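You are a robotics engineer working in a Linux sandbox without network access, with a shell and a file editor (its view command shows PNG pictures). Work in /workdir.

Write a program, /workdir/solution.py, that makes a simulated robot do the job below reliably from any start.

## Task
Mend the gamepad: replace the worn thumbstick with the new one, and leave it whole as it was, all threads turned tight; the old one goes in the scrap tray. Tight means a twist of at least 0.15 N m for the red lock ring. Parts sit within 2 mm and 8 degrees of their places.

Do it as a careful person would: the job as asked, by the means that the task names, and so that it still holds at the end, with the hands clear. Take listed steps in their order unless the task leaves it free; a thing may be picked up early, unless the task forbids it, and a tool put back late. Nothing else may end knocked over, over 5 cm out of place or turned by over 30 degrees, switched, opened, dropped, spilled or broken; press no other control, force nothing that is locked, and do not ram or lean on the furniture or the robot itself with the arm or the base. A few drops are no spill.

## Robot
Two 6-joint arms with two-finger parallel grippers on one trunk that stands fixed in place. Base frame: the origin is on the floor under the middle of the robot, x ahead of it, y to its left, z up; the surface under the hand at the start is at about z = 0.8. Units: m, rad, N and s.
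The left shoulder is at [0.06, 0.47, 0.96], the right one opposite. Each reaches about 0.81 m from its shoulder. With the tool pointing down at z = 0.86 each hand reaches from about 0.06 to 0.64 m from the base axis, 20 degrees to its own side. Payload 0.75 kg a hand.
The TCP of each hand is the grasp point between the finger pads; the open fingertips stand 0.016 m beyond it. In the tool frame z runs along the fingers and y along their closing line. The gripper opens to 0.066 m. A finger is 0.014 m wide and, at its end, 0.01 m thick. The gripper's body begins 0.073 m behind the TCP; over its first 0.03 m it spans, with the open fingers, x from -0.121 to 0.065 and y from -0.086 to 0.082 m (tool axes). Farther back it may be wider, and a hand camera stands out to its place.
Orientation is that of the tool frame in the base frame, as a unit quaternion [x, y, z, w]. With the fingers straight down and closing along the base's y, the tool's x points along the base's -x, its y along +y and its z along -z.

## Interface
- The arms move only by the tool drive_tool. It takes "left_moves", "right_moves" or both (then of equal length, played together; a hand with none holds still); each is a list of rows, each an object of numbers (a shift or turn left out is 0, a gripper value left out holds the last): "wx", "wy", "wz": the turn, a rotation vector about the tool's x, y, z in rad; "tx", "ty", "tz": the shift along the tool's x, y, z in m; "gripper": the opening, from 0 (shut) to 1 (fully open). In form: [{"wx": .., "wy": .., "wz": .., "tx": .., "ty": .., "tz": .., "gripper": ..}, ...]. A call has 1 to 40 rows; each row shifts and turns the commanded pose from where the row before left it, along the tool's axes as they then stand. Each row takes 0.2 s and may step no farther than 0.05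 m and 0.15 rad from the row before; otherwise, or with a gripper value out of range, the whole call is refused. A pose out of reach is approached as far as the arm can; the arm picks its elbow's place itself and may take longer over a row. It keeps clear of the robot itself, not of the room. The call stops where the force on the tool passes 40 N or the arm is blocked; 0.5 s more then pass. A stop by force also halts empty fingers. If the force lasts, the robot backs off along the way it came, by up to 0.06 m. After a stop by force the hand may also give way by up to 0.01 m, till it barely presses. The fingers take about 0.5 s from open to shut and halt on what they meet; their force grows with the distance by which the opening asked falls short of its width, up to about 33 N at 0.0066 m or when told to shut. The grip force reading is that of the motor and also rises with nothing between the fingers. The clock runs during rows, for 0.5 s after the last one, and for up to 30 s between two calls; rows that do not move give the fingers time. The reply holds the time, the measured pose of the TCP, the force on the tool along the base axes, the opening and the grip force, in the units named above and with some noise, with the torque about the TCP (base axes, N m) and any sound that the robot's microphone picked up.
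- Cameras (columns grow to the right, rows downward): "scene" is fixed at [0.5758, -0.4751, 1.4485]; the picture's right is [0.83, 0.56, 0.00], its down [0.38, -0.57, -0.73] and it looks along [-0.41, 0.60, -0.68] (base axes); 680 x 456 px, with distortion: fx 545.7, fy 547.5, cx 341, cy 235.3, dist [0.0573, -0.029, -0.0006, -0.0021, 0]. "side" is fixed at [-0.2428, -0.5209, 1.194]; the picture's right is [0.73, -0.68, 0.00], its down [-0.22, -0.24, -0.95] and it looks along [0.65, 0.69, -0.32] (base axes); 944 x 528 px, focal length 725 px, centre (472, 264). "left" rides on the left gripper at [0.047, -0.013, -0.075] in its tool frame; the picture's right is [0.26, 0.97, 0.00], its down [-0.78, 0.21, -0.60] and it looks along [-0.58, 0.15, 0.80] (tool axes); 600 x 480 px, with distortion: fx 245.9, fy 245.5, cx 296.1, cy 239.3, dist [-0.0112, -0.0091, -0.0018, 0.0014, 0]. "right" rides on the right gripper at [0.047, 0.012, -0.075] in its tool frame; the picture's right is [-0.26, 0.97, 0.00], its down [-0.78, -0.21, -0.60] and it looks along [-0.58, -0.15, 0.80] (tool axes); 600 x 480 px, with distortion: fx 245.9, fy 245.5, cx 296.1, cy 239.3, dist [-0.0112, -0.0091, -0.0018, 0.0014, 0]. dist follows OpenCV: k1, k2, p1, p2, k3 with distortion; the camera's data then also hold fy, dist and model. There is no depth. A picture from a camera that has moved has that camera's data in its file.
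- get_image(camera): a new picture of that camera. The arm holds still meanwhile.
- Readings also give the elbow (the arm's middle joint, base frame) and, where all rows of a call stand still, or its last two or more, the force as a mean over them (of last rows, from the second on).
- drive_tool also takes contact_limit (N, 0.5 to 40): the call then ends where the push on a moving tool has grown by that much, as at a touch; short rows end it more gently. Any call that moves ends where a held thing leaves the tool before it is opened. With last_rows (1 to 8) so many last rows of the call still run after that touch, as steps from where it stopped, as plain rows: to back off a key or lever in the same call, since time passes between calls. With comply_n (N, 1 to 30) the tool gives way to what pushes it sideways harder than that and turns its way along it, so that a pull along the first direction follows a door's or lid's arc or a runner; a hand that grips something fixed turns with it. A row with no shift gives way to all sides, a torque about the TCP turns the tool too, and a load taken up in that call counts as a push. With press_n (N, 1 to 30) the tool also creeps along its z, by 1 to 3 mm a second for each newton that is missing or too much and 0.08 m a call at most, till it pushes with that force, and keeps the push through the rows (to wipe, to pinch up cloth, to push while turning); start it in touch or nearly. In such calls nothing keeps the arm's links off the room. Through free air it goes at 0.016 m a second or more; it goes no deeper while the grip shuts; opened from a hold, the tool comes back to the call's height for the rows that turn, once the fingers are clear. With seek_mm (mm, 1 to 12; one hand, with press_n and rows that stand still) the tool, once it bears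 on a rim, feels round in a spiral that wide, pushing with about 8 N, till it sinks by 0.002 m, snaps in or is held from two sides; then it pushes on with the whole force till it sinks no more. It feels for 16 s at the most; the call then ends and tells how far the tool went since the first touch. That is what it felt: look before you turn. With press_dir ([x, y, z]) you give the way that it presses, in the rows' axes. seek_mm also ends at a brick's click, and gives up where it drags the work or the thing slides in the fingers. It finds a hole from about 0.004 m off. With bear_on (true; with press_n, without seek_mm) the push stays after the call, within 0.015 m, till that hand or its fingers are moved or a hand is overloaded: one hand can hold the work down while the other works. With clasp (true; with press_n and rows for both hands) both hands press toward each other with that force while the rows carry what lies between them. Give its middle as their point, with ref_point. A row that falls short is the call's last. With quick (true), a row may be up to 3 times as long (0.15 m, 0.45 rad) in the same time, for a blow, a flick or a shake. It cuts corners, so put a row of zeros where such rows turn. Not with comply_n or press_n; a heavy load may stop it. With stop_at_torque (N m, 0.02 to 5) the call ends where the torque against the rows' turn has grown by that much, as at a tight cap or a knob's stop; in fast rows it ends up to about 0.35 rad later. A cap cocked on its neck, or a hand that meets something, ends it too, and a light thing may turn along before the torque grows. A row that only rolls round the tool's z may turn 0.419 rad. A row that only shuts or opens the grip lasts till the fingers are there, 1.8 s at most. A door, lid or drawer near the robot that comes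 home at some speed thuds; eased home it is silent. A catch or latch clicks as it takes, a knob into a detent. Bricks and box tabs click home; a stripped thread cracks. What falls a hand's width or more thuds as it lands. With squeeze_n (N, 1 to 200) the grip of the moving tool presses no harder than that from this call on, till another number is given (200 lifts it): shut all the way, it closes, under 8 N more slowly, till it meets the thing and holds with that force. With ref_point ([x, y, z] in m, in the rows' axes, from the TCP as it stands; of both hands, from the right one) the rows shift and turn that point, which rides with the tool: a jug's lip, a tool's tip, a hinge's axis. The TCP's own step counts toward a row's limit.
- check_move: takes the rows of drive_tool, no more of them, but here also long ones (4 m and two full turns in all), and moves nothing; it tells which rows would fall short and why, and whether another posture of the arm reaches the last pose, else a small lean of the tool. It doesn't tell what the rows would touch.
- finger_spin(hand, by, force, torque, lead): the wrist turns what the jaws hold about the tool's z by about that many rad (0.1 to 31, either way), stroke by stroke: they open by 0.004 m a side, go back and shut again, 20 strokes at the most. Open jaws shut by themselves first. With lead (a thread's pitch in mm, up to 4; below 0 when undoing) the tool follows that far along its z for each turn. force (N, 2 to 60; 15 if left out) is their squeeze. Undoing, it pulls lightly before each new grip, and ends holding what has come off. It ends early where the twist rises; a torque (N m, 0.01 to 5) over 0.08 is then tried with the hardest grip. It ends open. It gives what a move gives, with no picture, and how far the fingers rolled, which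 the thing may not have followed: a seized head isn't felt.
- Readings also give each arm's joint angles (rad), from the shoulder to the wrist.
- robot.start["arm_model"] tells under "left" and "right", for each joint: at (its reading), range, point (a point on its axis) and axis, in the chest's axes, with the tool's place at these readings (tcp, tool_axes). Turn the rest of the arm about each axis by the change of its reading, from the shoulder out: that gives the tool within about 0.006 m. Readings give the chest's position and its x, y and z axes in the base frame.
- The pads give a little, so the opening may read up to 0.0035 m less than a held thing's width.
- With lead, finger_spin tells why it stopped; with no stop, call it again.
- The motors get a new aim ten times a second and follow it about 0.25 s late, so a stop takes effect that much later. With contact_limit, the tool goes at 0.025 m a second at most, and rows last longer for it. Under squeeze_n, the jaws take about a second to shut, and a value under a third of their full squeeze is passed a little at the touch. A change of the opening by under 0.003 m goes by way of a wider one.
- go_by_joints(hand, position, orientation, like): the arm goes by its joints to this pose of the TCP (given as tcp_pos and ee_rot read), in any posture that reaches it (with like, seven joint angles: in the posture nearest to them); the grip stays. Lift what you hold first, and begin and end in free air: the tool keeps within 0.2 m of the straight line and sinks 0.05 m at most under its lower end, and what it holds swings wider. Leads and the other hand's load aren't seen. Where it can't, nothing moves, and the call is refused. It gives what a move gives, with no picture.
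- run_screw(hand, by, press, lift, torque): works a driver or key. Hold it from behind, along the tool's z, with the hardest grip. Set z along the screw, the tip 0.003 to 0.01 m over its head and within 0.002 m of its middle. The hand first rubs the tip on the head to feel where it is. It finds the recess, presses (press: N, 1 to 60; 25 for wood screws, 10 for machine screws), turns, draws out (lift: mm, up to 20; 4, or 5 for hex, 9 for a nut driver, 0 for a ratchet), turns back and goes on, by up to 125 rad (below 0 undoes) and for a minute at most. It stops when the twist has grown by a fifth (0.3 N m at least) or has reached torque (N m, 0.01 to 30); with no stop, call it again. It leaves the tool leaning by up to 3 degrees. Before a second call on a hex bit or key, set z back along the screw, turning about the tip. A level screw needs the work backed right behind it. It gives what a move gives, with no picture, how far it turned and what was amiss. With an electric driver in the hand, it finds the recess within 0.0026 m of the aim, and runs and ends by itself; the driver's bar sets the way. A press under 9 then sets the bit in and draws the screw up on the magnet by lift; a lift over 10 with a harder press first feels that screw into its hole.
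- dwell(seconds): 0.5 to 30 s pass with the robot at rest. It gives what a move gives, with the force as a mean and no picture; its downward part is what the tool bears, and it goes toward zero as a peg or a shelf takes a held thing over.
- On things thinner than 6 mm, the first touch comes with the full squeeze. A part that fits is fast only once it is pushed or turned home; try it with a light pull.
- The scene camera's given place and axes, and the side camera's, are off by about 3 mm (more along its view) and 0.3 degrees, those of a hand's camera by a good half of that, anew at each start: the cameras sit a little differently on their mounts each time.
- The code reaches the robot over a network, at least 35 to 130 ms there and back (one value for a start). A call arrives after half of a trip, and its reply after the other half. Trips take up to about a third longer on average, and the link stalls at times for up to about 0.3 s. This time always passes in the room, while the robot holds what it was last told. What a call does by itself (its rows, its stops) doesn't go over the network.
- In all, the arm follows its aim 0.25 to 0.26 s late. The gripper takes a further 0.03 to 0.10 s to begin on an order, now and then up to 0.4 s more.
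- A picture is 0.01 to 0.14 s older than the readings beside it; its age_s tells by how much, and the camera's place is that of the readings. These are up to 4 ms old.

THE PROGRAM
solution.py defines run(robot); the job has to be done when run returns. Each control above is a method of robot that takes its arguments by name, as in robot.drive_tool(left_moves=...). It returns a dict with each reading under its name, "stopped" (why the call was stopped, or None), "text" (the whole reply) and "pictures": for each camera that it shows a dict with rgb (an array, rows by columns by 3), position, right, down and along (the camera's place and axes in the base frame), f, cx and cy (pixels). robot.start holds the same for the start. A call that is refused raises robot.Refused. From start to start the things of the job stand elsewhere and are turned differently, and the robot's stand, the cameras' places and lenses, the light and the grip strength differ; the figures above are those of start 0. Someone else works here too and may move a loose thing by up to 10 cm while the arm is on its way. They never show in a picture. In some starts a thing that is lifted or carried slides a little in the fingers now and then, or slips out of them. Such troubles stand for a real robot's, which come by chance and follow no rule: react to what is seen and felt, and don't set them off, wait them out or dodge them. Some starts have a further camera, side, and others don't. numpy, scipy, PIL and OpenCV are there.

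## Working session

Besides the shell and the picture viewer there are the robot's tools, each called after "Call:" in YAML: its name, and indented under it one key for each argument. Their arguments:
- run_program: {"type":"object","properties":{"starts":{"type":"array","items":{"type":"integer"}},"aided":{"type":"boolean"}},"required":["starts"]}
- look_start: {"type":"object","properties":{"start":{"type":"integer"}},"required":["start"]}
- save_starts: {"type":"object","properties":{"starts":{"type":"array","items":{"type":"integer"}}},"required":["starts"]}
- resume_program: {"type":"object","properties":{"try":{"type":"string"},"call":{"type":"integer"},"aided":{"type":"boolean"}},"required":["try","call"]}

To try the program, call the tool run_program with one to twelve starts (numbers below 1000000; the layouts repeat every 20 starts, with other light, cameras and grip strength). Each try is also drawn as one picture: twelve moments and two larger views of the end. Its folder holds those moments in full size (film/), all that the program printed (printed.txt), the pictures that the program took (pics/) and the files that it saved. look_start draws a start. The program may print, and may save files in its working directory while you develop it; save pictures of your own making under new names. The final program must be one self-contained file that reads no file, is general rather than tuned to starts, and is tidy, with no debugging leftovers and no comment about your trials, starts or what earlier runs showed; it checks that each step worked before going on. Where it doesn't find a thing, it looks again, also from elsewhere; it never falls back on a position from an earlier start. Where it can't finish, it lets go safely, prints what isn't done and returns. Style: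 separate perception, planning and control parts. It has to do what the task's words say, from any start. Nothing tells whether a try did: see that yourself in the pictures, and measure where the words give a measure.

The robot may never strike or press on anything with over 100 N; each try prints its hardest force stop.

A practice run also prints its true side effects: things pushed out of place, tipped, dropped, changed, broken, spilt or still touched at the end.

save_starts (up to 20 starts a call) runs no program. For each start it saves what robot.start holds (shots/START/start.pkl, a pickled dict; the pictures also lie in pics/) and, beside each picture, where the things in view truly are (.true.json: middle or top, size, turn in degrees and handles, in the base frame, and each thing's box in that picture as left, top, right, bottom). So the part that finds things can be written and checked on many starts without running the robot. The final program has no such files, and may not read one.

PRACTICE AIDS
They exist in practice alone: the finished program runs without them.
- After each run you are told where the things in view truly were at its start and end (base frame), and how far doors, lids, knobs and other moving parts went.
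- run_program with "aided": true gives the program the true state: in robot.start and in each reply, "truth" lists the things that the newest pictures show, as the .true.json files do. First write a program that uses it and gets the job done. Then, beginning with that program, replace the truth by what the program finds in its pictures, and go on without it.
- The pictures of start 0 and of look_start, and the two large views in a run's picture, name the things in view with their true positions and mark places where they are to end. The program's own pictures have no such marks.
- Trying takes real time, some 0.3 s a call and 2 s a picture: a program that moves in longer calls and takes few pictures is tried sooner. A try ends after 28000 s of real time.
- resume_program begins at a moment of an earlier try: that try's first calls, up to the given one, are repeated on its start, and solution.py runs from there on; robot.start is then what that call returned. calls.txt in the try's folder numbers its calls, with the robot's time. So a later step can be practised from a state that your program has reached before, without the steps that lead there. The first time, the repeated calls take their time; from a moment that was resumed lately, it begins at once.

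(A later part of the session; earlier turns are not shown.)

View /workdir/pics/a.png

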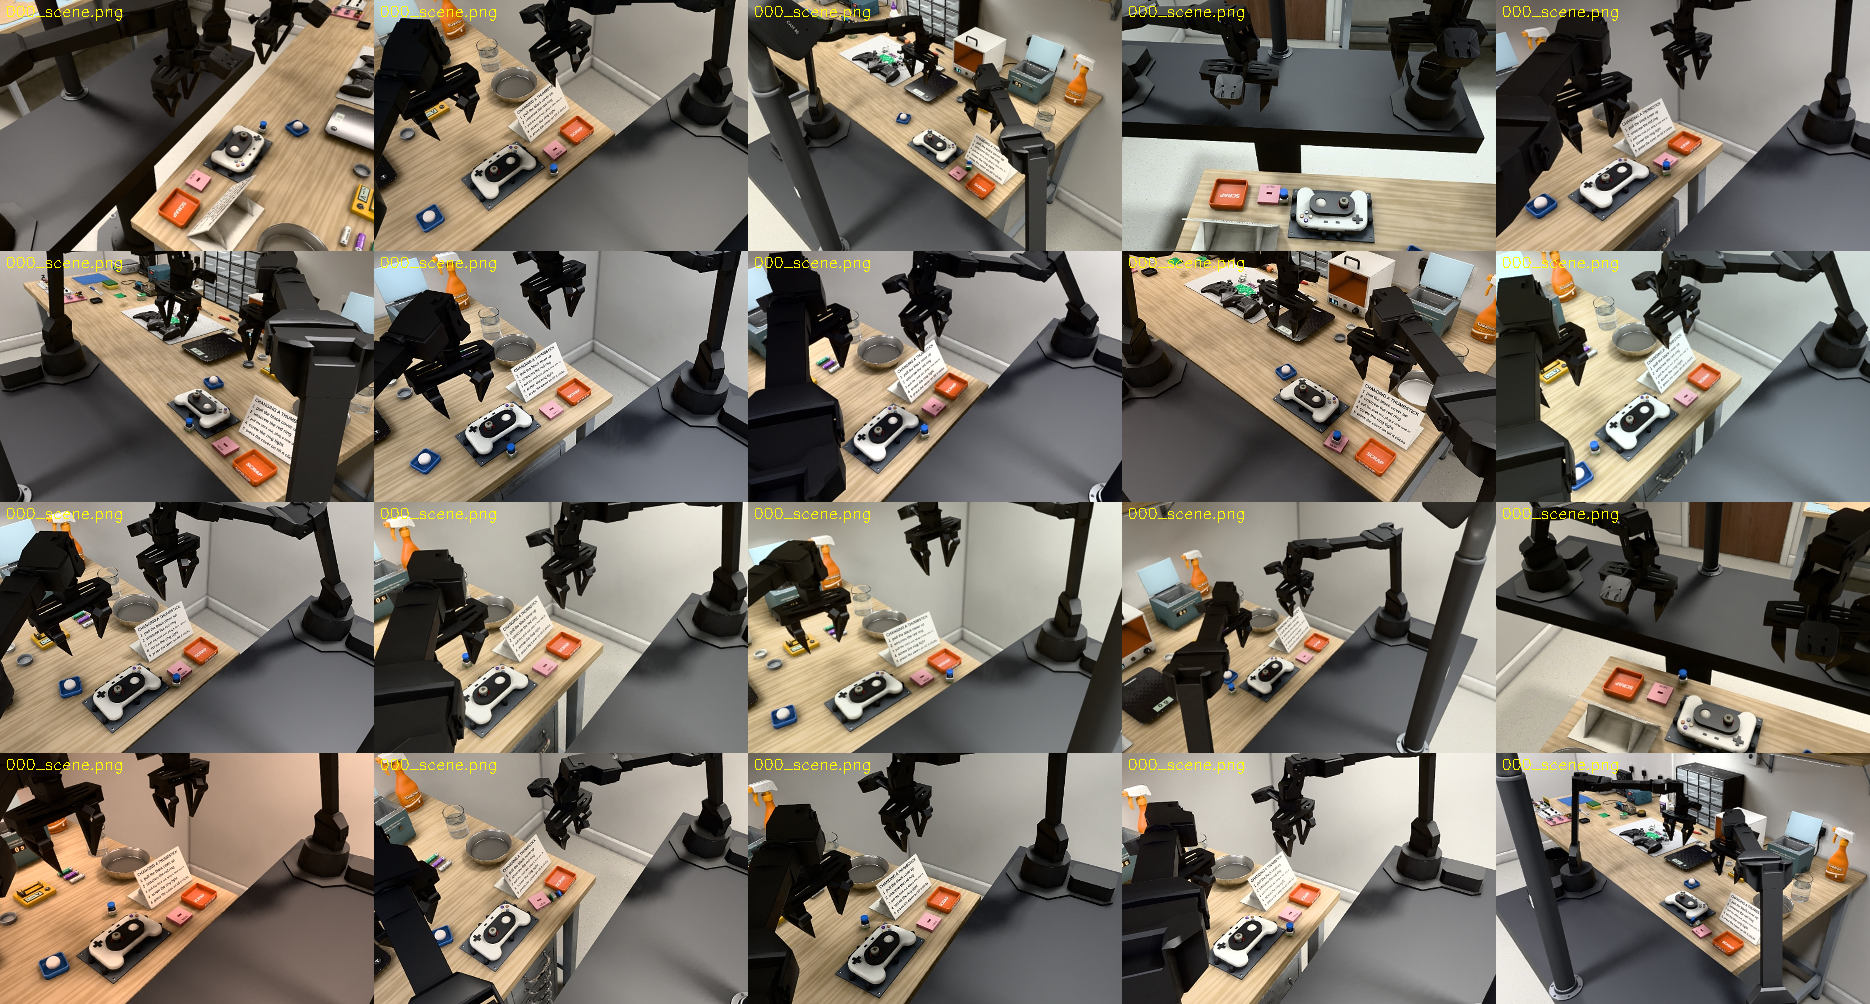

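```bash
cd /workdir; ls; ls dev; wc -l dev/*.py; cat dev/vis.py
```

```text
dev
pics
runs
shots
solution.py
start0
__pycache__
ba.py
cam.py
ctl0.py
ctl1.py
fingermodel.py
inner.pkl
kin.py
models.py
mont.py
padba.pkl
padmodel.py
plan0.py
t1.py
t10.py
t11.py
t12.py
t13.py
t14.py
t15.py
t2.py
t3.py
t4.py
t5.py
t6.py
t7.py
t8.py
t9.py
vis.py
vis_old.py
   44 dev/ba.py
   42 dev/cam.py
   25 dev/ctl0.py
  136 dev/ctl1.py
   14 dev/fingermodel.py
   22 dev/kin.py
   35 dev/models.py
   14 dev/mont.py
   30 dev/padmodel.py
   42 dev/plan0.py
   10 dev/t1.py
    8 dev/t10.py
   24 dev/t11.py
    8 dev/t12.py
   34 dev/t13.py
   15 dev/t14.py
   19 dev/t15.py
   29 dev/t2.py
   29 dev/t3.py
   21 dev/t4.py
   28 dev/t5.py
   27 dev/t6.py
   28 dev/t7.py
    9 dev/t8.py
   21 dev/t9.py
  198 dev/vis.py
  193 dev/vis_old.py
 1105 total
import numpy as np, cv2, json, glob, pickle
from scipy.spatial import ConvexHull
from scipy.spatial.transform import Rotation as Rot
np.set_printoptions(precision=3, suppress=True, linewidth=170)

def frame(p=(0,0,0),R=None):
    T=np.eye(4); T[:3,3]=p
    if R is not None: T[:3,:3]=R
    return T
def rotv(v): return cv2.Rodrigues(np.asarray(v,float))[0]
def vec(R): return Rot.from_matrix(R).as_rotvec()
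def rz(a): return rotv([0,0,a])
def inv(T): return frame(-T[:3,:3].T@T[:3,3],T[:3,:3].T)
def app(T,P): return np.asarray(P,float)@T[:3,:3].T+T[:3,3]
def twist(d): return frame(d[:3],rotv(d[3:]))

def tone(rgb):
    c=np.asarray(rgb,np.float32); m=c.mean(-1); k=170/(m+40)
    return np.stack([m*1.7,(c[...,0]-c[...,1])*k,(c[...,1]-c[...,2])*k],-1)
class View:
    """all lengths in mm"""
    def __init__(s,d,rgb=None):
        rgb=d['rgb'] if rgb is None else rgb
        s.K=np.array([[d['f'],0,d['cx']],[0,d.get('fy',d['f']),d['cy']],[0,0,1.]])
        D=np.array(d.get('dist',np.zeros(5)),float)
        h,w=rgb.shape[:2]; s.w,s.h=w,h
        mx,my=cv2.initUndistortRectifyMap(s.K,D,None,s.K,(w,h),cv2.CV_32FC1)
        s.rgb=cv2.remap(np.ascontiguousarray(rgb),mx,my,cv2.INTER_CUBIC,borderMode=cv2.BORDER_REPLICATE)
        s.valid=(mx>1)&(mx<w-2)&(my>1)&(my<h-2)
        s.img=tone(s.rgb)
        s.T=frame(np.array(d['position'])*1e3,Rot.from_matrix(np.array([d['right'],d['down'],d['along']]).T).as_matrix())
    def px(s,Q):
        z=np.maximum(Q[...,2:],1.)
        return Q[...,:2]/z*[s.K[0,0],s.K[1,1]]+s.K[:2,2]
    def ray(s,uv):
        uv=np.asarray(uv,float)
        return np.concatenate([(uv-s.K[:2,2])/[s.K[0,0],s.K[1,1]],np.ones(uv.shape[:-1]+(1,))],-1)
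    def at(s,uv,img=None):
        uv=uv.astype(np.float32)
        return cv2.remap(s.img if img is None else img,uv[...,0],uv[...,1],cv2.INTER_LINEAR,borderMode=cv2.BORDER_REPLICATE)
    def inside(s,uv):
        i=np.round(uv).astype(int); ok=(i[:,0]>2)&(i[:,0]<s.w-3)&(i[:,1]>2)&(i[:,1]<s.h-3)
        ok[ok]=s.valid[i[ok,1],i[ok,0]]; return ok
    def ortho(s,T,z,half=(80,110),res=0.2,c=(0,0)):
        xs=np.arange(half[0],-half[0],-res)+c[0]; ys=np.arange(half[1],-half[1],-res)+c[1]
        X,Y=np.meshgrid(xs,ys,indexing='ij')
        uv=s.px(app(T,np.stack([X,Y,np.full_like(X,z)],-1))).astype(np.float32)
        return cv2.remap(s.rgb,uv[...,0],uv[...,1],cv2.INTER_CUBIC)
def load(f): return View(json.load(open(f[:-4]+'.json')),cv2.imread(f)[...,::-1].copy())
def truth(i):
    d={}
    for f in glob.glob(f'/workdir/shots/{i}/pics/*.true.json'):
        for t in json.load(open(f))['things']: d[t['name']]=t
    return d
def save(f,rgb): cv2.imwrite(f,np.ascontiguousarray(rgb[...,::-1]))
def grid(im,half,res,step=10,c=(0,0),a=0.25):
    g=im.copy()
    for x in np.arange(-half[0],half[0]+1e-9,step):
        r=int(round((half[0]-x)/res)); cv2.line(g,(0,r),(im.shape[1],r),(0,255,0),1)
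    for y in np.arange(-half[1],half[1]+1e-9,step):
        k=int(round((half[1]-y)/res)); cv2.line(g,(k,0),(k,im.shape[0]),(0,255,0),1)
    g=cv2.addWeighted(im,1-a,g,a,0)
    for x in np.arange(-half[0],half[0]+1e-9,step): cv2.putText(g,f'{x+c[0]:.0f}',(2,int(round((half[0]-x)/res))-2),0,0.4,(255,255,0),1)
    for y in np.arange(-half[1],half[1]+1e-9,step): cv2.putText(g,f'{y+c[1]:.0f}',(int(round((half[1]-y)/res))+2,12),0,0.4,(255,255,0),1)
    return g

class Solid:
    def __init__(s,pts,colour,weight=1.,name='',holes=(),hole=False):
        s.holes=holes; s.hole=hole; s.pts=np.asarray(pts,float); s.colour=tone(colour if colour is not None else (np.nan,)*3); s.weight=weight; s.name=name; s._pl=None
    @property
    def planes(s):
        if s._pl is None: s._pl=np.unique(np.round(ConvexHull(s.pts).equations,5),axis=0)
        return s._pl
    def hit(s,o,d):
        N=s.planes; num=-(N[:,:3]@o+N[:,3]); den=d@N[:,:3].T
        with np.errstate(divide='ignore',invalid='ignore'): t=num/den
        tin=np.where(den<0,t,0).max(1); tout=np.where(den>0,t,np.inf).min(1)
        for x,y,z,r in s.holes:
            e=[np.hypot(*(o[:2]+d[:,:2]*((h-o[2])/d[:,2:])-(x,y)).T) for h in (z,z-2)]; tout=np.where(np.maximum(*e)<r,0,tout)
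        return np.where(tin<tout,tin,np.inf)
def loft(corners,prof,n=24):
    """corners: (x,y) or (x,y,dr) core points; prof: (radius,z) pairs"""
    C=np.array([tuple(c)+(0,)*(3-len(c)) for c in corners],float)
    a=(np.arange(n)+.5)*2*np.pi/n; U=np.c_[np.cos(a),np.sin(a)]
    k=1/np.sqrt(np.cos(np.pi/n))**1.33
    out=[]
    for r,z in prof:
        for c in C: out.append(np.c_[c[:2]+U*(r+c[2])*k,np.full(n,z)])
    return np.vstack(out)
def box(x0,x1,y0,y1,z0,z1): return np.array([[x,y,z] for x in (x0,x1) for y in (y0,y1) for z in (z0,z1)],float)

def outline(view,parts,step=3.,back=(175,150,115),off=1.5,use=None):
    """parts: list of (T part->camera, solids). Returns samples on visible silhouette edges"""
    S=[];hulls=[]
    for pi,(T,solids) in enumerate(parts):
        for si,so in enumerate(solids):
            Q=app(T,so.pts)
            if Q[:,2].min()<5:
                keep=Q[:,2]>=5
                if keep.sum()<4: continue
            else: keep=np.ones(len(Q),bool)
            idx=np.flatnonzero(keep); uv=view.px(Q[idx])
            lo,hi=uv.min(0),uv.max(0)
            if hi[0]<0 or hi[1]<0 or lo[0]>view.w or lo[1]>view.h: continue
            if not so.hole: hulls.append((pi,si,lo,hi))
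            if so.weight<=0 or (use is not None and pi not in use): continue
            h=cv2.convexHull(uv.astype(np.float32),returnPoints=False)[:,0]
            a,b=h,np.roll(h,-1); e=uv[b]-uv[a]; L=np.hypot(*e.T); cum=np.r_[0,np.cumsum(L)]
            n=int(np.clip(cum[-1]/step,8,3000)); sp=(np.arange(n)+.5)*cum[-1]/n
            k=np.minimum(np.searchsorted(cum,sp,'right')-1,len(h)-1); t=(sp-cum[k])/np.maximum(L[k],1e-9)
            za,zb=Q[idx[a[k]],2],Q[idx[b[k]],2]; t3=t*za/(t*za+(1-t)*zb)
            nr=np.c_[e[k,1],-e[k,0]]/np.maximum(L[k],1e-9)[:,None]*(-1 if so.hole else 1)
            p=uv[a[k]]+e[k]*t[:,None]
            ok=view.inside(p)
            P=so.pts[idx[a[k]]]*(1-t3[:,None])+so.pts[idx[b[k]]]*t3[:,None]
            S.append(np.c_[np.full(n,pi),np.full(n,si),idx[a[k]],idx[b[k]],t3,p,nr,P,np.full(n,so.weight),np.full(n,0 if so.hole else si)][ok])
    if not S: return None
    S=np.vstack(S); n=len(S)
    if n==0: return None
    uv=np.vstack([S[:,5:7]-S[:,7:9]*min(off,0.7),S[:,5:7]+S[:,7:9]*off])
    D=view.ray(uv); best=np.full(2*n,np.inf); lab=np.full((2*n,2),-1); col=np.tile(tone(back),(2*n,1))
    for pi,si,lo,hi in hulls:
        T,solids=parts[pi]; m=np.flatnonzero(((uv>=lo)&(uv<=hi)).all(1))
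        if not len(m): continue
        Ti=inv(T); t=solids[si].hit(Ti[:3,3],D[m]@Ti[:3,:3].T); w=t<best[m]; m=m[w]
        best[m]=t[w]; lab[m]=pi,si; col[m]=solids[si].colour
    diff=col[n:]-col[:n]
    zs=np.array([0.]*n)
    for pi,(T,_) in enumerate(parts):
        m=S[:,0]==pi; zs[m]=app(T,S[m,9:12])[:,2]
    with np.errstate(invalid='ignore'): ok=(lab[:n]==S[:,[0,13]]).all(1)&(np.linalg.norm(diff,axis=1)>40)&(best[n:]>zs-3)
    S=S[ok]
    return dict(part=S[:,0].astype(int),solid=S[:,1].astype(int),a=S[:,2].astype(int),b=S[:,3].astype(int),t=S[:,4],uv=S[:,5:7],n=S[:,7:9],P=S[:,9:12],w=S[:,12],diff=diff[ok])
def search(view,E,reach,uv=None):
    uv=E['uv'] if uv is None else uv
    o=np.arange(-reach-1,reach+1.01,0.5); tg=E['n'][:,::-1]*[1,-1]
    G=uv[:,None]+o[None,:,None]*E['n'][:,None]
    prof=(view.at(G+tg[:,None]*.7)+view.at(G-tg[:,None]*.7))/2
    dn=np.linalg.norm(E['diff'],axis=1); p=(prof*(E['diff']/dn[:,None])[:,None]).sum(-1)
    g=(p[:,3:]+p[:,2:-1]-p[:,1:-2]-p[:,:-3])/2; oc=(o[1:-2]+o[2:-1])/2
    pk=(g[:,1:-1]>=g[:,2:])&(g[:,1:-1]>=g[:,:-2])
    sc=np.where(pk,np.minimum(g[:,1:-1],0.5*dn[:,None])*np.exp(-.5*(oc[1:-1]/reach)**2)+0.01*g[:,1:-1],0)
    k=sc.argmax(1)+1; i=np.arange(len(k)); a,b,c=g[i,k-1],g[i,k],g[i,k+1]
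    d=oc[k]+0.5*np.clip(0.5*(a-c)/np.minimum(a-2*b+c,-1e-6),-.5,.5)
    q=np.clip((b/dn-0.05)/0.1,0,1)*(sc.max(1)>0)
    return d,q
def jac(view,T,P,n):
    Q=app(T,P); z=Q[:,2]
    g=np.c_[n[:,0]*view.K[0,0]/z,n[:,1]*view.K[1,1]/z,-(n[:,0]*view.K[0,0]*Q[:,0]+n[:,1]*view.K[1,1]*Q[:,1])/z**2]@T[:3,:3]
    return np.c_[g,np.cross(P,g)]
def fit(view,T,solids,others=(),reaches=(6,4,3,2,2),sig=(10,10,10,.1,.1,.1),back=(175,150,115),step=3.):
    T0=T; W=1/np.array(sig,float)**2
    for reach in reaches:
        E=outline(view,[(T,solids)]+list(others),back=back,use=[0],step=step)
        if E is None or len(E['uv'])<8: return T,0,None
        d,q=search(view,E,reach); tgt=E['uv']+E['n']*d[:,None]
        for it in range(5):
            r=((tgt-view.px(app(T,E['P'])))*E['n']).sum(1); J=jac(view,T,E['P'],E['n'])
            c=max(0.5,reach*0.6/(1+it)); w=q*E['w']/(1+(r/c)**2)
            D=inv(T0)@T; x=np.r_[D[:3,3],vec(D[:3,:3])]
            H=(J.T*w)@J+np.diag(W); T=T@twist(np.linalg.solve(H,(J.T*w)@r-W*x))
    E.update(r=r,q=q,tgt=tgt,H=H)
    return T,float((q*(np.abs(r)<1)).mean()),E
def coarse(view,T,solids,others=(),span=40,turns=(-.08,-.04,0,.04,.08),scales=(.95,1,1.05),back=(175,150,115)):
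    E=outline(view,[(T,solids)]+list(others),back=back,use=[0],step=6.)
    if E is None or len(E['uv'])<8: return T,0
    g=cv2.GaussianBlur(view.img[...,0]/1.7,(0,0),1.8); gx=cv2.Sobel(g,cv2.CV_32F,1,0)/8; gy=cv2.Sobel(g,cv2.CV_32F,0,1)/8
    m=np.hypot(gx,gy)+6; G=np.dstack([gx/m,gy/m])
    pol=np.sign(E['diff'][:,0])[:,None]*E['n']; c=E['P'].mean(0)
    o=np.arange(-span,span+1,2.); O=np.stack(np.meshgrid(o,o),-1).reshape(-1,2)
    best=(-1,None)
    for a in turns:
        for s in scales:
            Qc=app(T,c); T1=frame(Qc*(s-1))@frame(Qc)@frame(R=rotv(Qc/np.linalg.norm(Qc)*a))@frame(-Qc)@T
            uv=view.px(app(T1,E['P']))
            sc=np.maximum((view.at(uv[:,None]+O[None],G)*pol[:,None]).sum(-1),-.2).mean(0); k=sc.argmax()
            if sc[k]>best[0]:
                u0=view.px(app(T1,c)); r0,r1=view.ray(u0),view.ray(u0+O[k]); r0/=np.linalg.norm(r0); r1/=np.linalg.norm(r1)
                best=(sc[k],frame(R=rotv(np.cross(r0,r1)))@T1)
    return best[1],best[0]
def draw(view,E,sc=3,pad=15,gamma=0.7):
    lo=np.maximum(E['uv'].min(0).astype(int)-pad,0); hi=E['uv'].max(0).astype(int)+pad
    im=view.rgb[lo[1]:hi[1],lo[0]:hi[0]]; im=(255*(im/255.)**gamma).astype(np.uint8)
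    im=cv2.resize(im,None,fx=sc,fy=sc,interpolation=cv2.INTER_CUBIC)
    uv=E['tgt']-E['n']*E['r'][:,None] if 'r' in E else E['uv']
    for i,u in enumerate(uv):
        good=('r' not in E) or (abs(E['r'][i])<1 and E['q'][i]>.5)
        cv2.circle(im,tuple(((u-lo+.5)*sc*8-4).astype(int)),8,(0,255,0) if good else (255,0,0),-1,cv2.LINE_AA,3)
    return im
def tile(ims,cols,size,labels=None):
    out=[]
    for i,im in enumerate(ims):
        s=min(size[0]/im.shape[1],size[1]/im.shape[0]); im=cv2.resize(im,(int(im.shape[1]*s),int(im.shape[0]*s)),interpolation=cv2.INTER_AREA if s<1 else cv2.INTER_CUBIC)
        c=np.zeros((size[1],size[0],3),np.uint8); c[:im.shape[0],:im.shape[1]]=im
        if labels: cv2.putText(c,str(labels[i]),(4,16),0,0.5,(255,255,0),1)
        out.append(c)
    while len(out)%cols: out.append(np.zeros_like(out[0]))
    return np.vstack([np.hstack(out[r:r+cols]) for r in range(0,len(out),cols)])
```

```bash
cd /workdir; cat dev/ba.py dev/fingermodel.py dev/padmodel.py dev/models.py dev/kin.py
```

```text
from vis import *
def ba(p,free,build,shots,poses,reaches=(4,3,2,2),prior=None,back=(175,150,115),step=3.,verbose=True):
    """shots: dict(view,key,arg,others,pre) ; poses[key]=dict(T,T0,sig). part->cam = pre@T"""
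    p=dict(p); p0=dict(p); keys=list(poses); nf=len(free); N=nf+6*len(keys)
    for reach in reaches:
        cache={}
        def models(arg):
            if arg not in cache:
                base=build(p,arg); ds=[]
                for f in free:
                    q=dict(p); q[f]+=0.01; ds.append([(a.pts-b.pts)/0.01 for a,b in zip(build(q,arg),base)])
                cache[arg]=(base,[np.stack([d[i] for d in ds],-1) if ds else np.zeros(b.pts.shape+(0,)) for i,b in enumerate(base)])
            return cache[arg]
        data=[]
        for sh in shots:
            base,D=models(sh.get('arg')); v=sh['view']; T=sh.get('pre',np.eye(4))@poses[sh['key']]['T']
            E=outline(v,[(T,base)]+sh.get('others',[]),use=[0],back=sh.get('back',back),step=step)
            if E is None or len(E['uv'])<5: continue
            d,q=search(v,E,reach); J=jac(v,T,E['P'],E['n'])
            dP=np.stack([D[s][a]*(1-t)+D[s][b]*t for s,a,b,t in zip(E['solid'],E['a'],E['b'],E['t'])])
            Jp=np.einsum('ni,nif->nf',J[:,:3],dP); k=nf+6*keys.index(sh['key'])
            E.update(q=q,tgt=E['uv']+E['n']*d[:,None]); sh['E']=E
            data.append((np.r_[np.arange(nf),k+np.arange(6)],np.c_[Jp,J],d,q*E['w']*sh.get('w',1),E))
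        x=np.zeros(N)
        for it in range(6):
            H=np.zeros((N,N)); g=np.zeros(N); c=max(0.4,reach*.7/(1+it))
            for idx,J,d,w0,E in data:
                r=d-J@x[idx]; w=w0/(1+(r/c)**2); H[np.ix_(idx,idx)]+=(J.T*w)@J; g[idx]+=(J.T*w)@d; E['r']=r
            for i,f in enumerate(free):
                m,s=(prior or {}).get(f,(p[f],1.5)); H[i,i]+=1/s**2; g[i]+=(m-p[f])/s**2
            for j,k in enumerate(keys):
                P=poses[k]; sl=slice(nf+6*j,nf+6*j+6)
                # prior given about point P['about'] (part frame)
                A=frame(P.get('about',(0,0,0))); D=inv(A)@inv(P['T0'])@P['T']@A; e=np.r_[D[:3,3],vec(D[:3,:3])]
                M=np.eye(6); M[:3,3:]=-np.cross(np.eye(3),A[:3,3]); Wt=np.diag(1/np.array(P['sig'],float)**2)
                H[sl,sl]+=M.T@Wt@M; g[sl]-=M.T@Wt@e
            x=np.linalg.solve(H,g)
        for i,f in enumerate(free): p[f]=round(float(p[f]+x[i]),3)
        for j,k in enumerate(keys): poses[k]['T']=poses[k]['T']@twist(x[nf+6*j:nf+6*j+6])
        r=np.concatenate([E['r'] for *_,E in data]); q=np.concatenate([E['q'] for *_,E in data])
        if verbose: print('reach',reach,'n',len(r),'inl',((abs(r)<1)*q).mean().round(3),'med',np.median(abs(r[q>.5])).round(3),flush=True)
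    sd=np.sqrt(np.diag(np.linalg.inv(H)))[:nf]
    if verbose: print({f:(round(p[f],2),round(float(s),2)) for f,s in zip(free,sd)})
    return p
from vis import *
def mount(h):
    s=1 if h=='left' else -1
    return frame([47,-12.6*s,-76],Rot.from_matrix(np.array([[.256*s,.967,0],[-.776,.205*s,-.596],[-.577,.153*s,.802]]).T).as_matrix())
F0=dict(ax=8.44,ay=0.09,az=16.21,bx=-1.29,by=-0.06,bz=15.81,cx=-23.02,cy=5.87,cz=-45,dx=18.5,dy=1.7,dz=-28,ex=17.27,ey=21.1,ez=-28,t=1.66)
def fingers(p,op):
    g=type('P',(),p); S=[]
    for s in (1,-1):
        V=np.array([[g.ax,g.ay,g.az],[g.bx,g.by,g.bz],[g.ax,g.ay+g.t,g.az],[g.bx,g.by+g.t,g.bz],[g.cx,g.cy,g.cz],[g.dx,g.dy,g.dz],[g.ex,g.ey,g.ez],[-13,22,-28],[g.cx,22,g.cz]],float)
        K=loft([(24,-45)],[(9,0),(9,23)],12)[:,[0,2,1]]
        K=np.vstack([K,box(-27,26,-1,25,-75,-52),[[g.dx+1,-.5,g.dz+3],[g.ex+1,24,g.ez+3],[-17,-.5,-28]]])
        for P,c,w in ((V,(25,20,15),1),(K,None,0)):
            P=P.copy(); P[:,1]=s*(P[:,1]+op/2); S.append(Solid(P,c,w))
    return S
from vis import *
WHITE=(205,205,200); DARK=(45,45,48); PLATE=(70,75,85)
P0=dict(px0=-62,px1=68,py=97,pz=5, top=31.5, bx0=-36,bx1=52,by=80,br=24, fil=5, seam=19, gx=-32,gy=63,gr=20,gx2=0,gy2=58,gr2=22,
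 dx=31,dy=58,dl=11.5,dw=3.5,dz=34.5, sx=37,sy=13,sl=4,sw=2.3,sz=33, kx=31,ky=-58,ko=9.5,kr=4,kz=35, cr=26,cl=26,cz=42.7,cz0=31.5, capr=9,capz=56,capz0=50,ballz=33,ballr=14,capy=26,bally=-26,
 pegy=88,pegx0=-25,pegx1=22,pegxb=-42,pegxf=58,pegyf=16,pegr0=6,pegr1=4,pegz=20)
def fillet(r,f,z0,z1): return [(r,z0)]+[(r-f+f*np.cos(a),z1-f+f*np.sin(a)) for a in np.linspace(0,np.pi/2,5)]
def pad(p,cover=True):
    g=type('P',(),p); S=[]
    S.append(Solid(box(g.px0,g.px1,-g.py,g.py,0,g.pz),PLATE,name='plate'))
    core=[(x,y) for x in (g.bx0+g.br,g.bx1-g.br) for y in (-g.by+g.br,g.by-g.br)]
    S.append(Solid(loft(core,fillet(g.br,g.fil,g.seam,g.top),40),WHITE,.5,'body'))
    S.append(Solid(loft(core,[(g.br-4,5),(g.br-.2,10),(g.br-.2,g.seam)],24),DARK,0))
    for s in (1,-1):
        c=[(g.gx,s*g.gy),(g.gx2,s*g.gy2,g.gr2-g.gr)]
        S.append(Solid(loft(c,fillet(g.gr,g.fil,g.seam,g.top),32),WHITE,.5,'grip'))
        S.append(Solid(loft(c,[(g.gr-4,5),(g.gr-.2,10),(g.gr-.2,g.seam)],24),DARK,0))
        S.append(Solid(box(g.sx-g.sw,g.sx+g.sw,s*g.sy-g.sl,s*g.sy+g.sl,g.top,g.sz),DARK,name='small'))
    S.append(Solid(box(g.dx-g.dl,g.dx+g.dl,g.dy-g.dw,g.dy+g.dw,g.top,g.dz),DARK,name='dpad'))
    S.append(Solid(box(g.dx-g.dw,g.dx+g.dw,g.dy-g.dl,g.dy+g.dl,g.top,g.dz),DARK,name='dpad'))
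    for (a,b),c in zip([(1,0),(0,-1),(-1,0),(0,1)],[(95,45,140),(190,115,70),(115,125,135),(190,175,130)]):
        S.append(Solid(loft([(g.kx+a*g.ko,g.ky+b*g.ko)],[(g.kr,g.top),(g.kr,g.kz-.6),(g.kr-.6,g.kz)],16),c,name='key'))
    for x,y in [(g.pegx0,g.pegy),(g.pegx0,-g.pegy),(g.pegx1,g.pegy-2),(g.pegx1,-g.pegy+2),(g.pegxb,0),(g.pegxf,g.pegyf),(g.pegxf,-g.pegyf)]:
        S.append(Solid(loft([(x,y)],[(g.pegr0,5),(g.pegr0,g.pegz-4),(g.pegr1,g.pegz)],16),(25,25,27),.3,'peg'))
    if cover:
        S.append(Solid(loft([(0,g.cl),(0,-g.cl)],[(g.cr,g.cz0),(g.cr,g.cz)],48),(55,55,58),name='cover'))
        S.append(Solid(loft([(0,g.capy)],[(g.capr,g.capz0),(g.capr,g.capz)],24),(140,135,125),.5,name='cap'))
        S.append(Solid(loft([(0,g.bally)],[(g.ballr*np.cos(a),g.ballz+g.ballr*np.sin(a)) for a in np.linspace(0.5,1.5,6)],24),WHITE,0,name='ball'))
    return S

P1={'px0': -59.75, 'px1': 67.8, 'py': 95.69, 'pz': 3.99, 'top': 31.11, 'bx0': -30.98, 'bx1': 54.8, 'by': 80.49, 'br': 32.44, 'fil': 5.71, 'seam': 18.82, 'gx': -29.84, 'gy': 62.9, 'gr': 19.81, 'gx2': 0.0, 'gy2': 53.66, 'gr2': 27.51, 'dx': 30.95, 'dy': 56.93, 'dl': 11.22, 'dw': 3.53, 'dz': 33.15, 'sx': 40.94, 'sy': 12.97, 'sl': 4.23, 'sw': 2.21, 'sz': 31.76, 'kx': 30.94, 'ky': -56.86, 'ko': 9.97, 'kr': 4.59, 'kz': 33.75, 'cr': 25.84, 'cl': 25.91, 'cz': 42.0, 'cz0': 31.11, 'capr': 9.67, 'capz': 54.8, 'capz0': 54.7, 'ballz': 33.0, 'ballr': 14.0, 'capy': 26.0, 'bally': -26.0, 'pegy': 89.12, 'pegx0': -25.89, 'pegx1': 22.03, 'pegxb': -37.41, 'pegxf': 61.33, 'pegyf': 15.99, 'pegr0': 5.92, 'pegr1': 5.83, 'pegz': 17.95}
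from vis import *
from padmodel import *
GREEN=(25,110,60); BLUE=(30,90,175); RED=(190,35,30); METAL=(165,155,135); BLACK=(30,28,28)
def cyl(x,y,prof,n=32): return loft([(x,y)],prof,n)
I0=dict(bo=18.3,bi=15.8,bz=36.5,by_=26,bx_=0,sl_=8.7,sw_=4.6,sz_=23,hl=6,hw=2,hz=21,rr=20,rz_=35,ry=-26,rx=0,ballr_=14,ballz_=33)
def padonly(p):
    return [s for s in pad(p,False) if s.name not in ('plate','peg')]
def plate(p):
    return [s for s in pad(p,False) if s.name in ('plate','peg')]
def inner(p,socket=True):
    g=type('P',(),p); S=[]
    S.append(Solid(cyl(g.bx_,g.by_,[(g.bo,g.top),(g.bo,g.bz)],40),(70,68,70),2,'boss'))
    S.append(Solid(cyl(g.bx_,g.by_,[(g.bi,g.bz),(g.bi,g.bz+.02)],40),(15,80,45),1,'well'))
    S.append(Solid(cyl(g.rx,g.ry,[(g.rr,g.top),(g.rr,g.rz_)],40),(55,53,55),1,'retainer'))
    S.append(Solid(cyl(g.rx,g.ry,[(g.ballr_*np.cos(a),g.ballz_+g.ballr_*np.sin(a)) for a in np.linspace(0.1,1.5,8)],24),WHITE,.3,'ball'))
    return S
S0=dict(pl=5.5,pw=1.5,b0=7,b1=8.6,bw=10.5,mw=10,m1=19,dr=8.3,d1=23,d2=28,dr2=4,sr=2.8,c0=33.5,c1=38.5,c2=40,cr=9.7,cr2=8.5)
def stick(p,cap=BLUE):
    g=type('P',(),p)
    return [Solid(box(-g.pl,g.pl,-g.pw,g.pw,0,g.b0),BLACK,1,'plug'),
     Solid(box(-g.bw,g.bw,-g.bw,g.bw,g.b0,g.b1),GREEN,1,'board'),
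     Solid(box(-g.mw,g.mw,-g.mw,g.mw,g.b1,g.m1),METAL,.5,'body'),
     Solid(cyl(0,0,[(g.dr,g.m1),(g.dr,g.d1),(g.dr2,g.d2)],24),BLACK,.7,'dome'),
     Solid(cyl(0,0,[(g.sr,g.d2),(g.sr,g.c0)],12),BLACK,.5,'stem'),
     Solid(cyl(0,0,[(g.cr,g.c0),(g.cr,g.c1),(g.cr2,g.c2)],32),cap,1,'cap')]
S1={'pl': 5.64, 'pw': 1.89, 'b0': 7.5, 'b1': 9.6, 'bw': 10.35, 'mw': 10, 'm1': 21.4, 'dr': 9.76, 'd1': 23.5, 'd2': 28.6, 'dr2': 3.6, 'sr': 3.8, 'c0': 33.3, 'c1': 39.4, 'c2': 40, 'cr': 9.42, 'cr2': 8.7}
I1=pickle.load(open('/workdir/dev/inner.pkl','rb'))[0]
R0=dict(ro=22.3,rh=8.4,ri=10.7)
def ring(p):
    g=type('P',(),p)
    return [Solid(cyl(0,0,[(g.ro,0),(g.ro,g.rh)],48),RED,1,'ring',[(0,0,g.rh,g.ri)]),]+[Solid(cyl(0,0,[(g.ri,g.rh-d)],48),None,.6,hole=True) for d in (0,2)]
C0=dict(cr=25.84,cl=25.91,ch=10.9,h1=12.8,h2=12.8,y1=26,y2=-26)
def cover(p):
    g=type('P',(),p); H=[(0,g.y1,g.ch,g.h1),(0,g.y2,g.ch,g.h2)]
    return [Solid(loft([(0,g.cl),(0,-g.cl)],[(g.cr,0),(g.cr,g.ch)],48),(55,55,58),1,'cover',H)]+[Solid(cyl(0,y,[(r,z-d)],48),None,.6,hole=True) for x,y,z,r in H for d in (0,2)]
from vis import *
IDX=[0,1,3,4,5,6]
class Kin:
    def __init__(s,start,h):
        m=start['arm_model'][h]; C=frame(np.array(start['chest position'])*1e3,Rot.from_matrix(np.array(start['chest axes']).T).as_matrix())
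        s.axis=np.array(m['axis'])[IDX]@C[:3,:3].T; s.axis/=np.linalg.norm(s.axis,axis=1)[:,None]
        s.point=app(C,np.array(m['point'])[IDX]*1e3); s.at=np.array(m['at'])[IDX]; s.range=np.array(m['range'])[IDX]
        s.tool=C@frame(np.array(m['tcp'])*1e3,Rot.from_matrix(np.array(m['tool_axes']).T).as_matrix())
    def fk(s,q,jac=False):
        T=np.eye(4); A=[];P=[]
        for a,p,d in zip(s.axis,s.point,q-s.at):
            A.append(T[:3,:3]@a); P.append(app(T,p)); R=rotv(a*d); T=T@frame(p-R@p,R)
        T=T@s.tool
        if not jac: return T
        A=np.array(A); return T,np.vstack([np.cross(A,T[:3,3]-np.array(P)).T,A.T])
    def ik(s,T,q,n=30):
        q=np.array(q,float); W=np.array([1,1,1,200,200,200.])
        for i in range(n):
            F,J=s.fk(q,True); e=np.r_[T[:3,3]-F[:3,3],vec(T[:3,:3]@F[:3,:3].T)]*W
            if np.abs(e).max()<.005: break
            J=J*W[:,None]; d=np.linalg.solve(J.T@J+np.eye(6)*(1+.02*e@e),J.T@e); q+=d*min(1,.4/np.abs(d).max())
        return q
```

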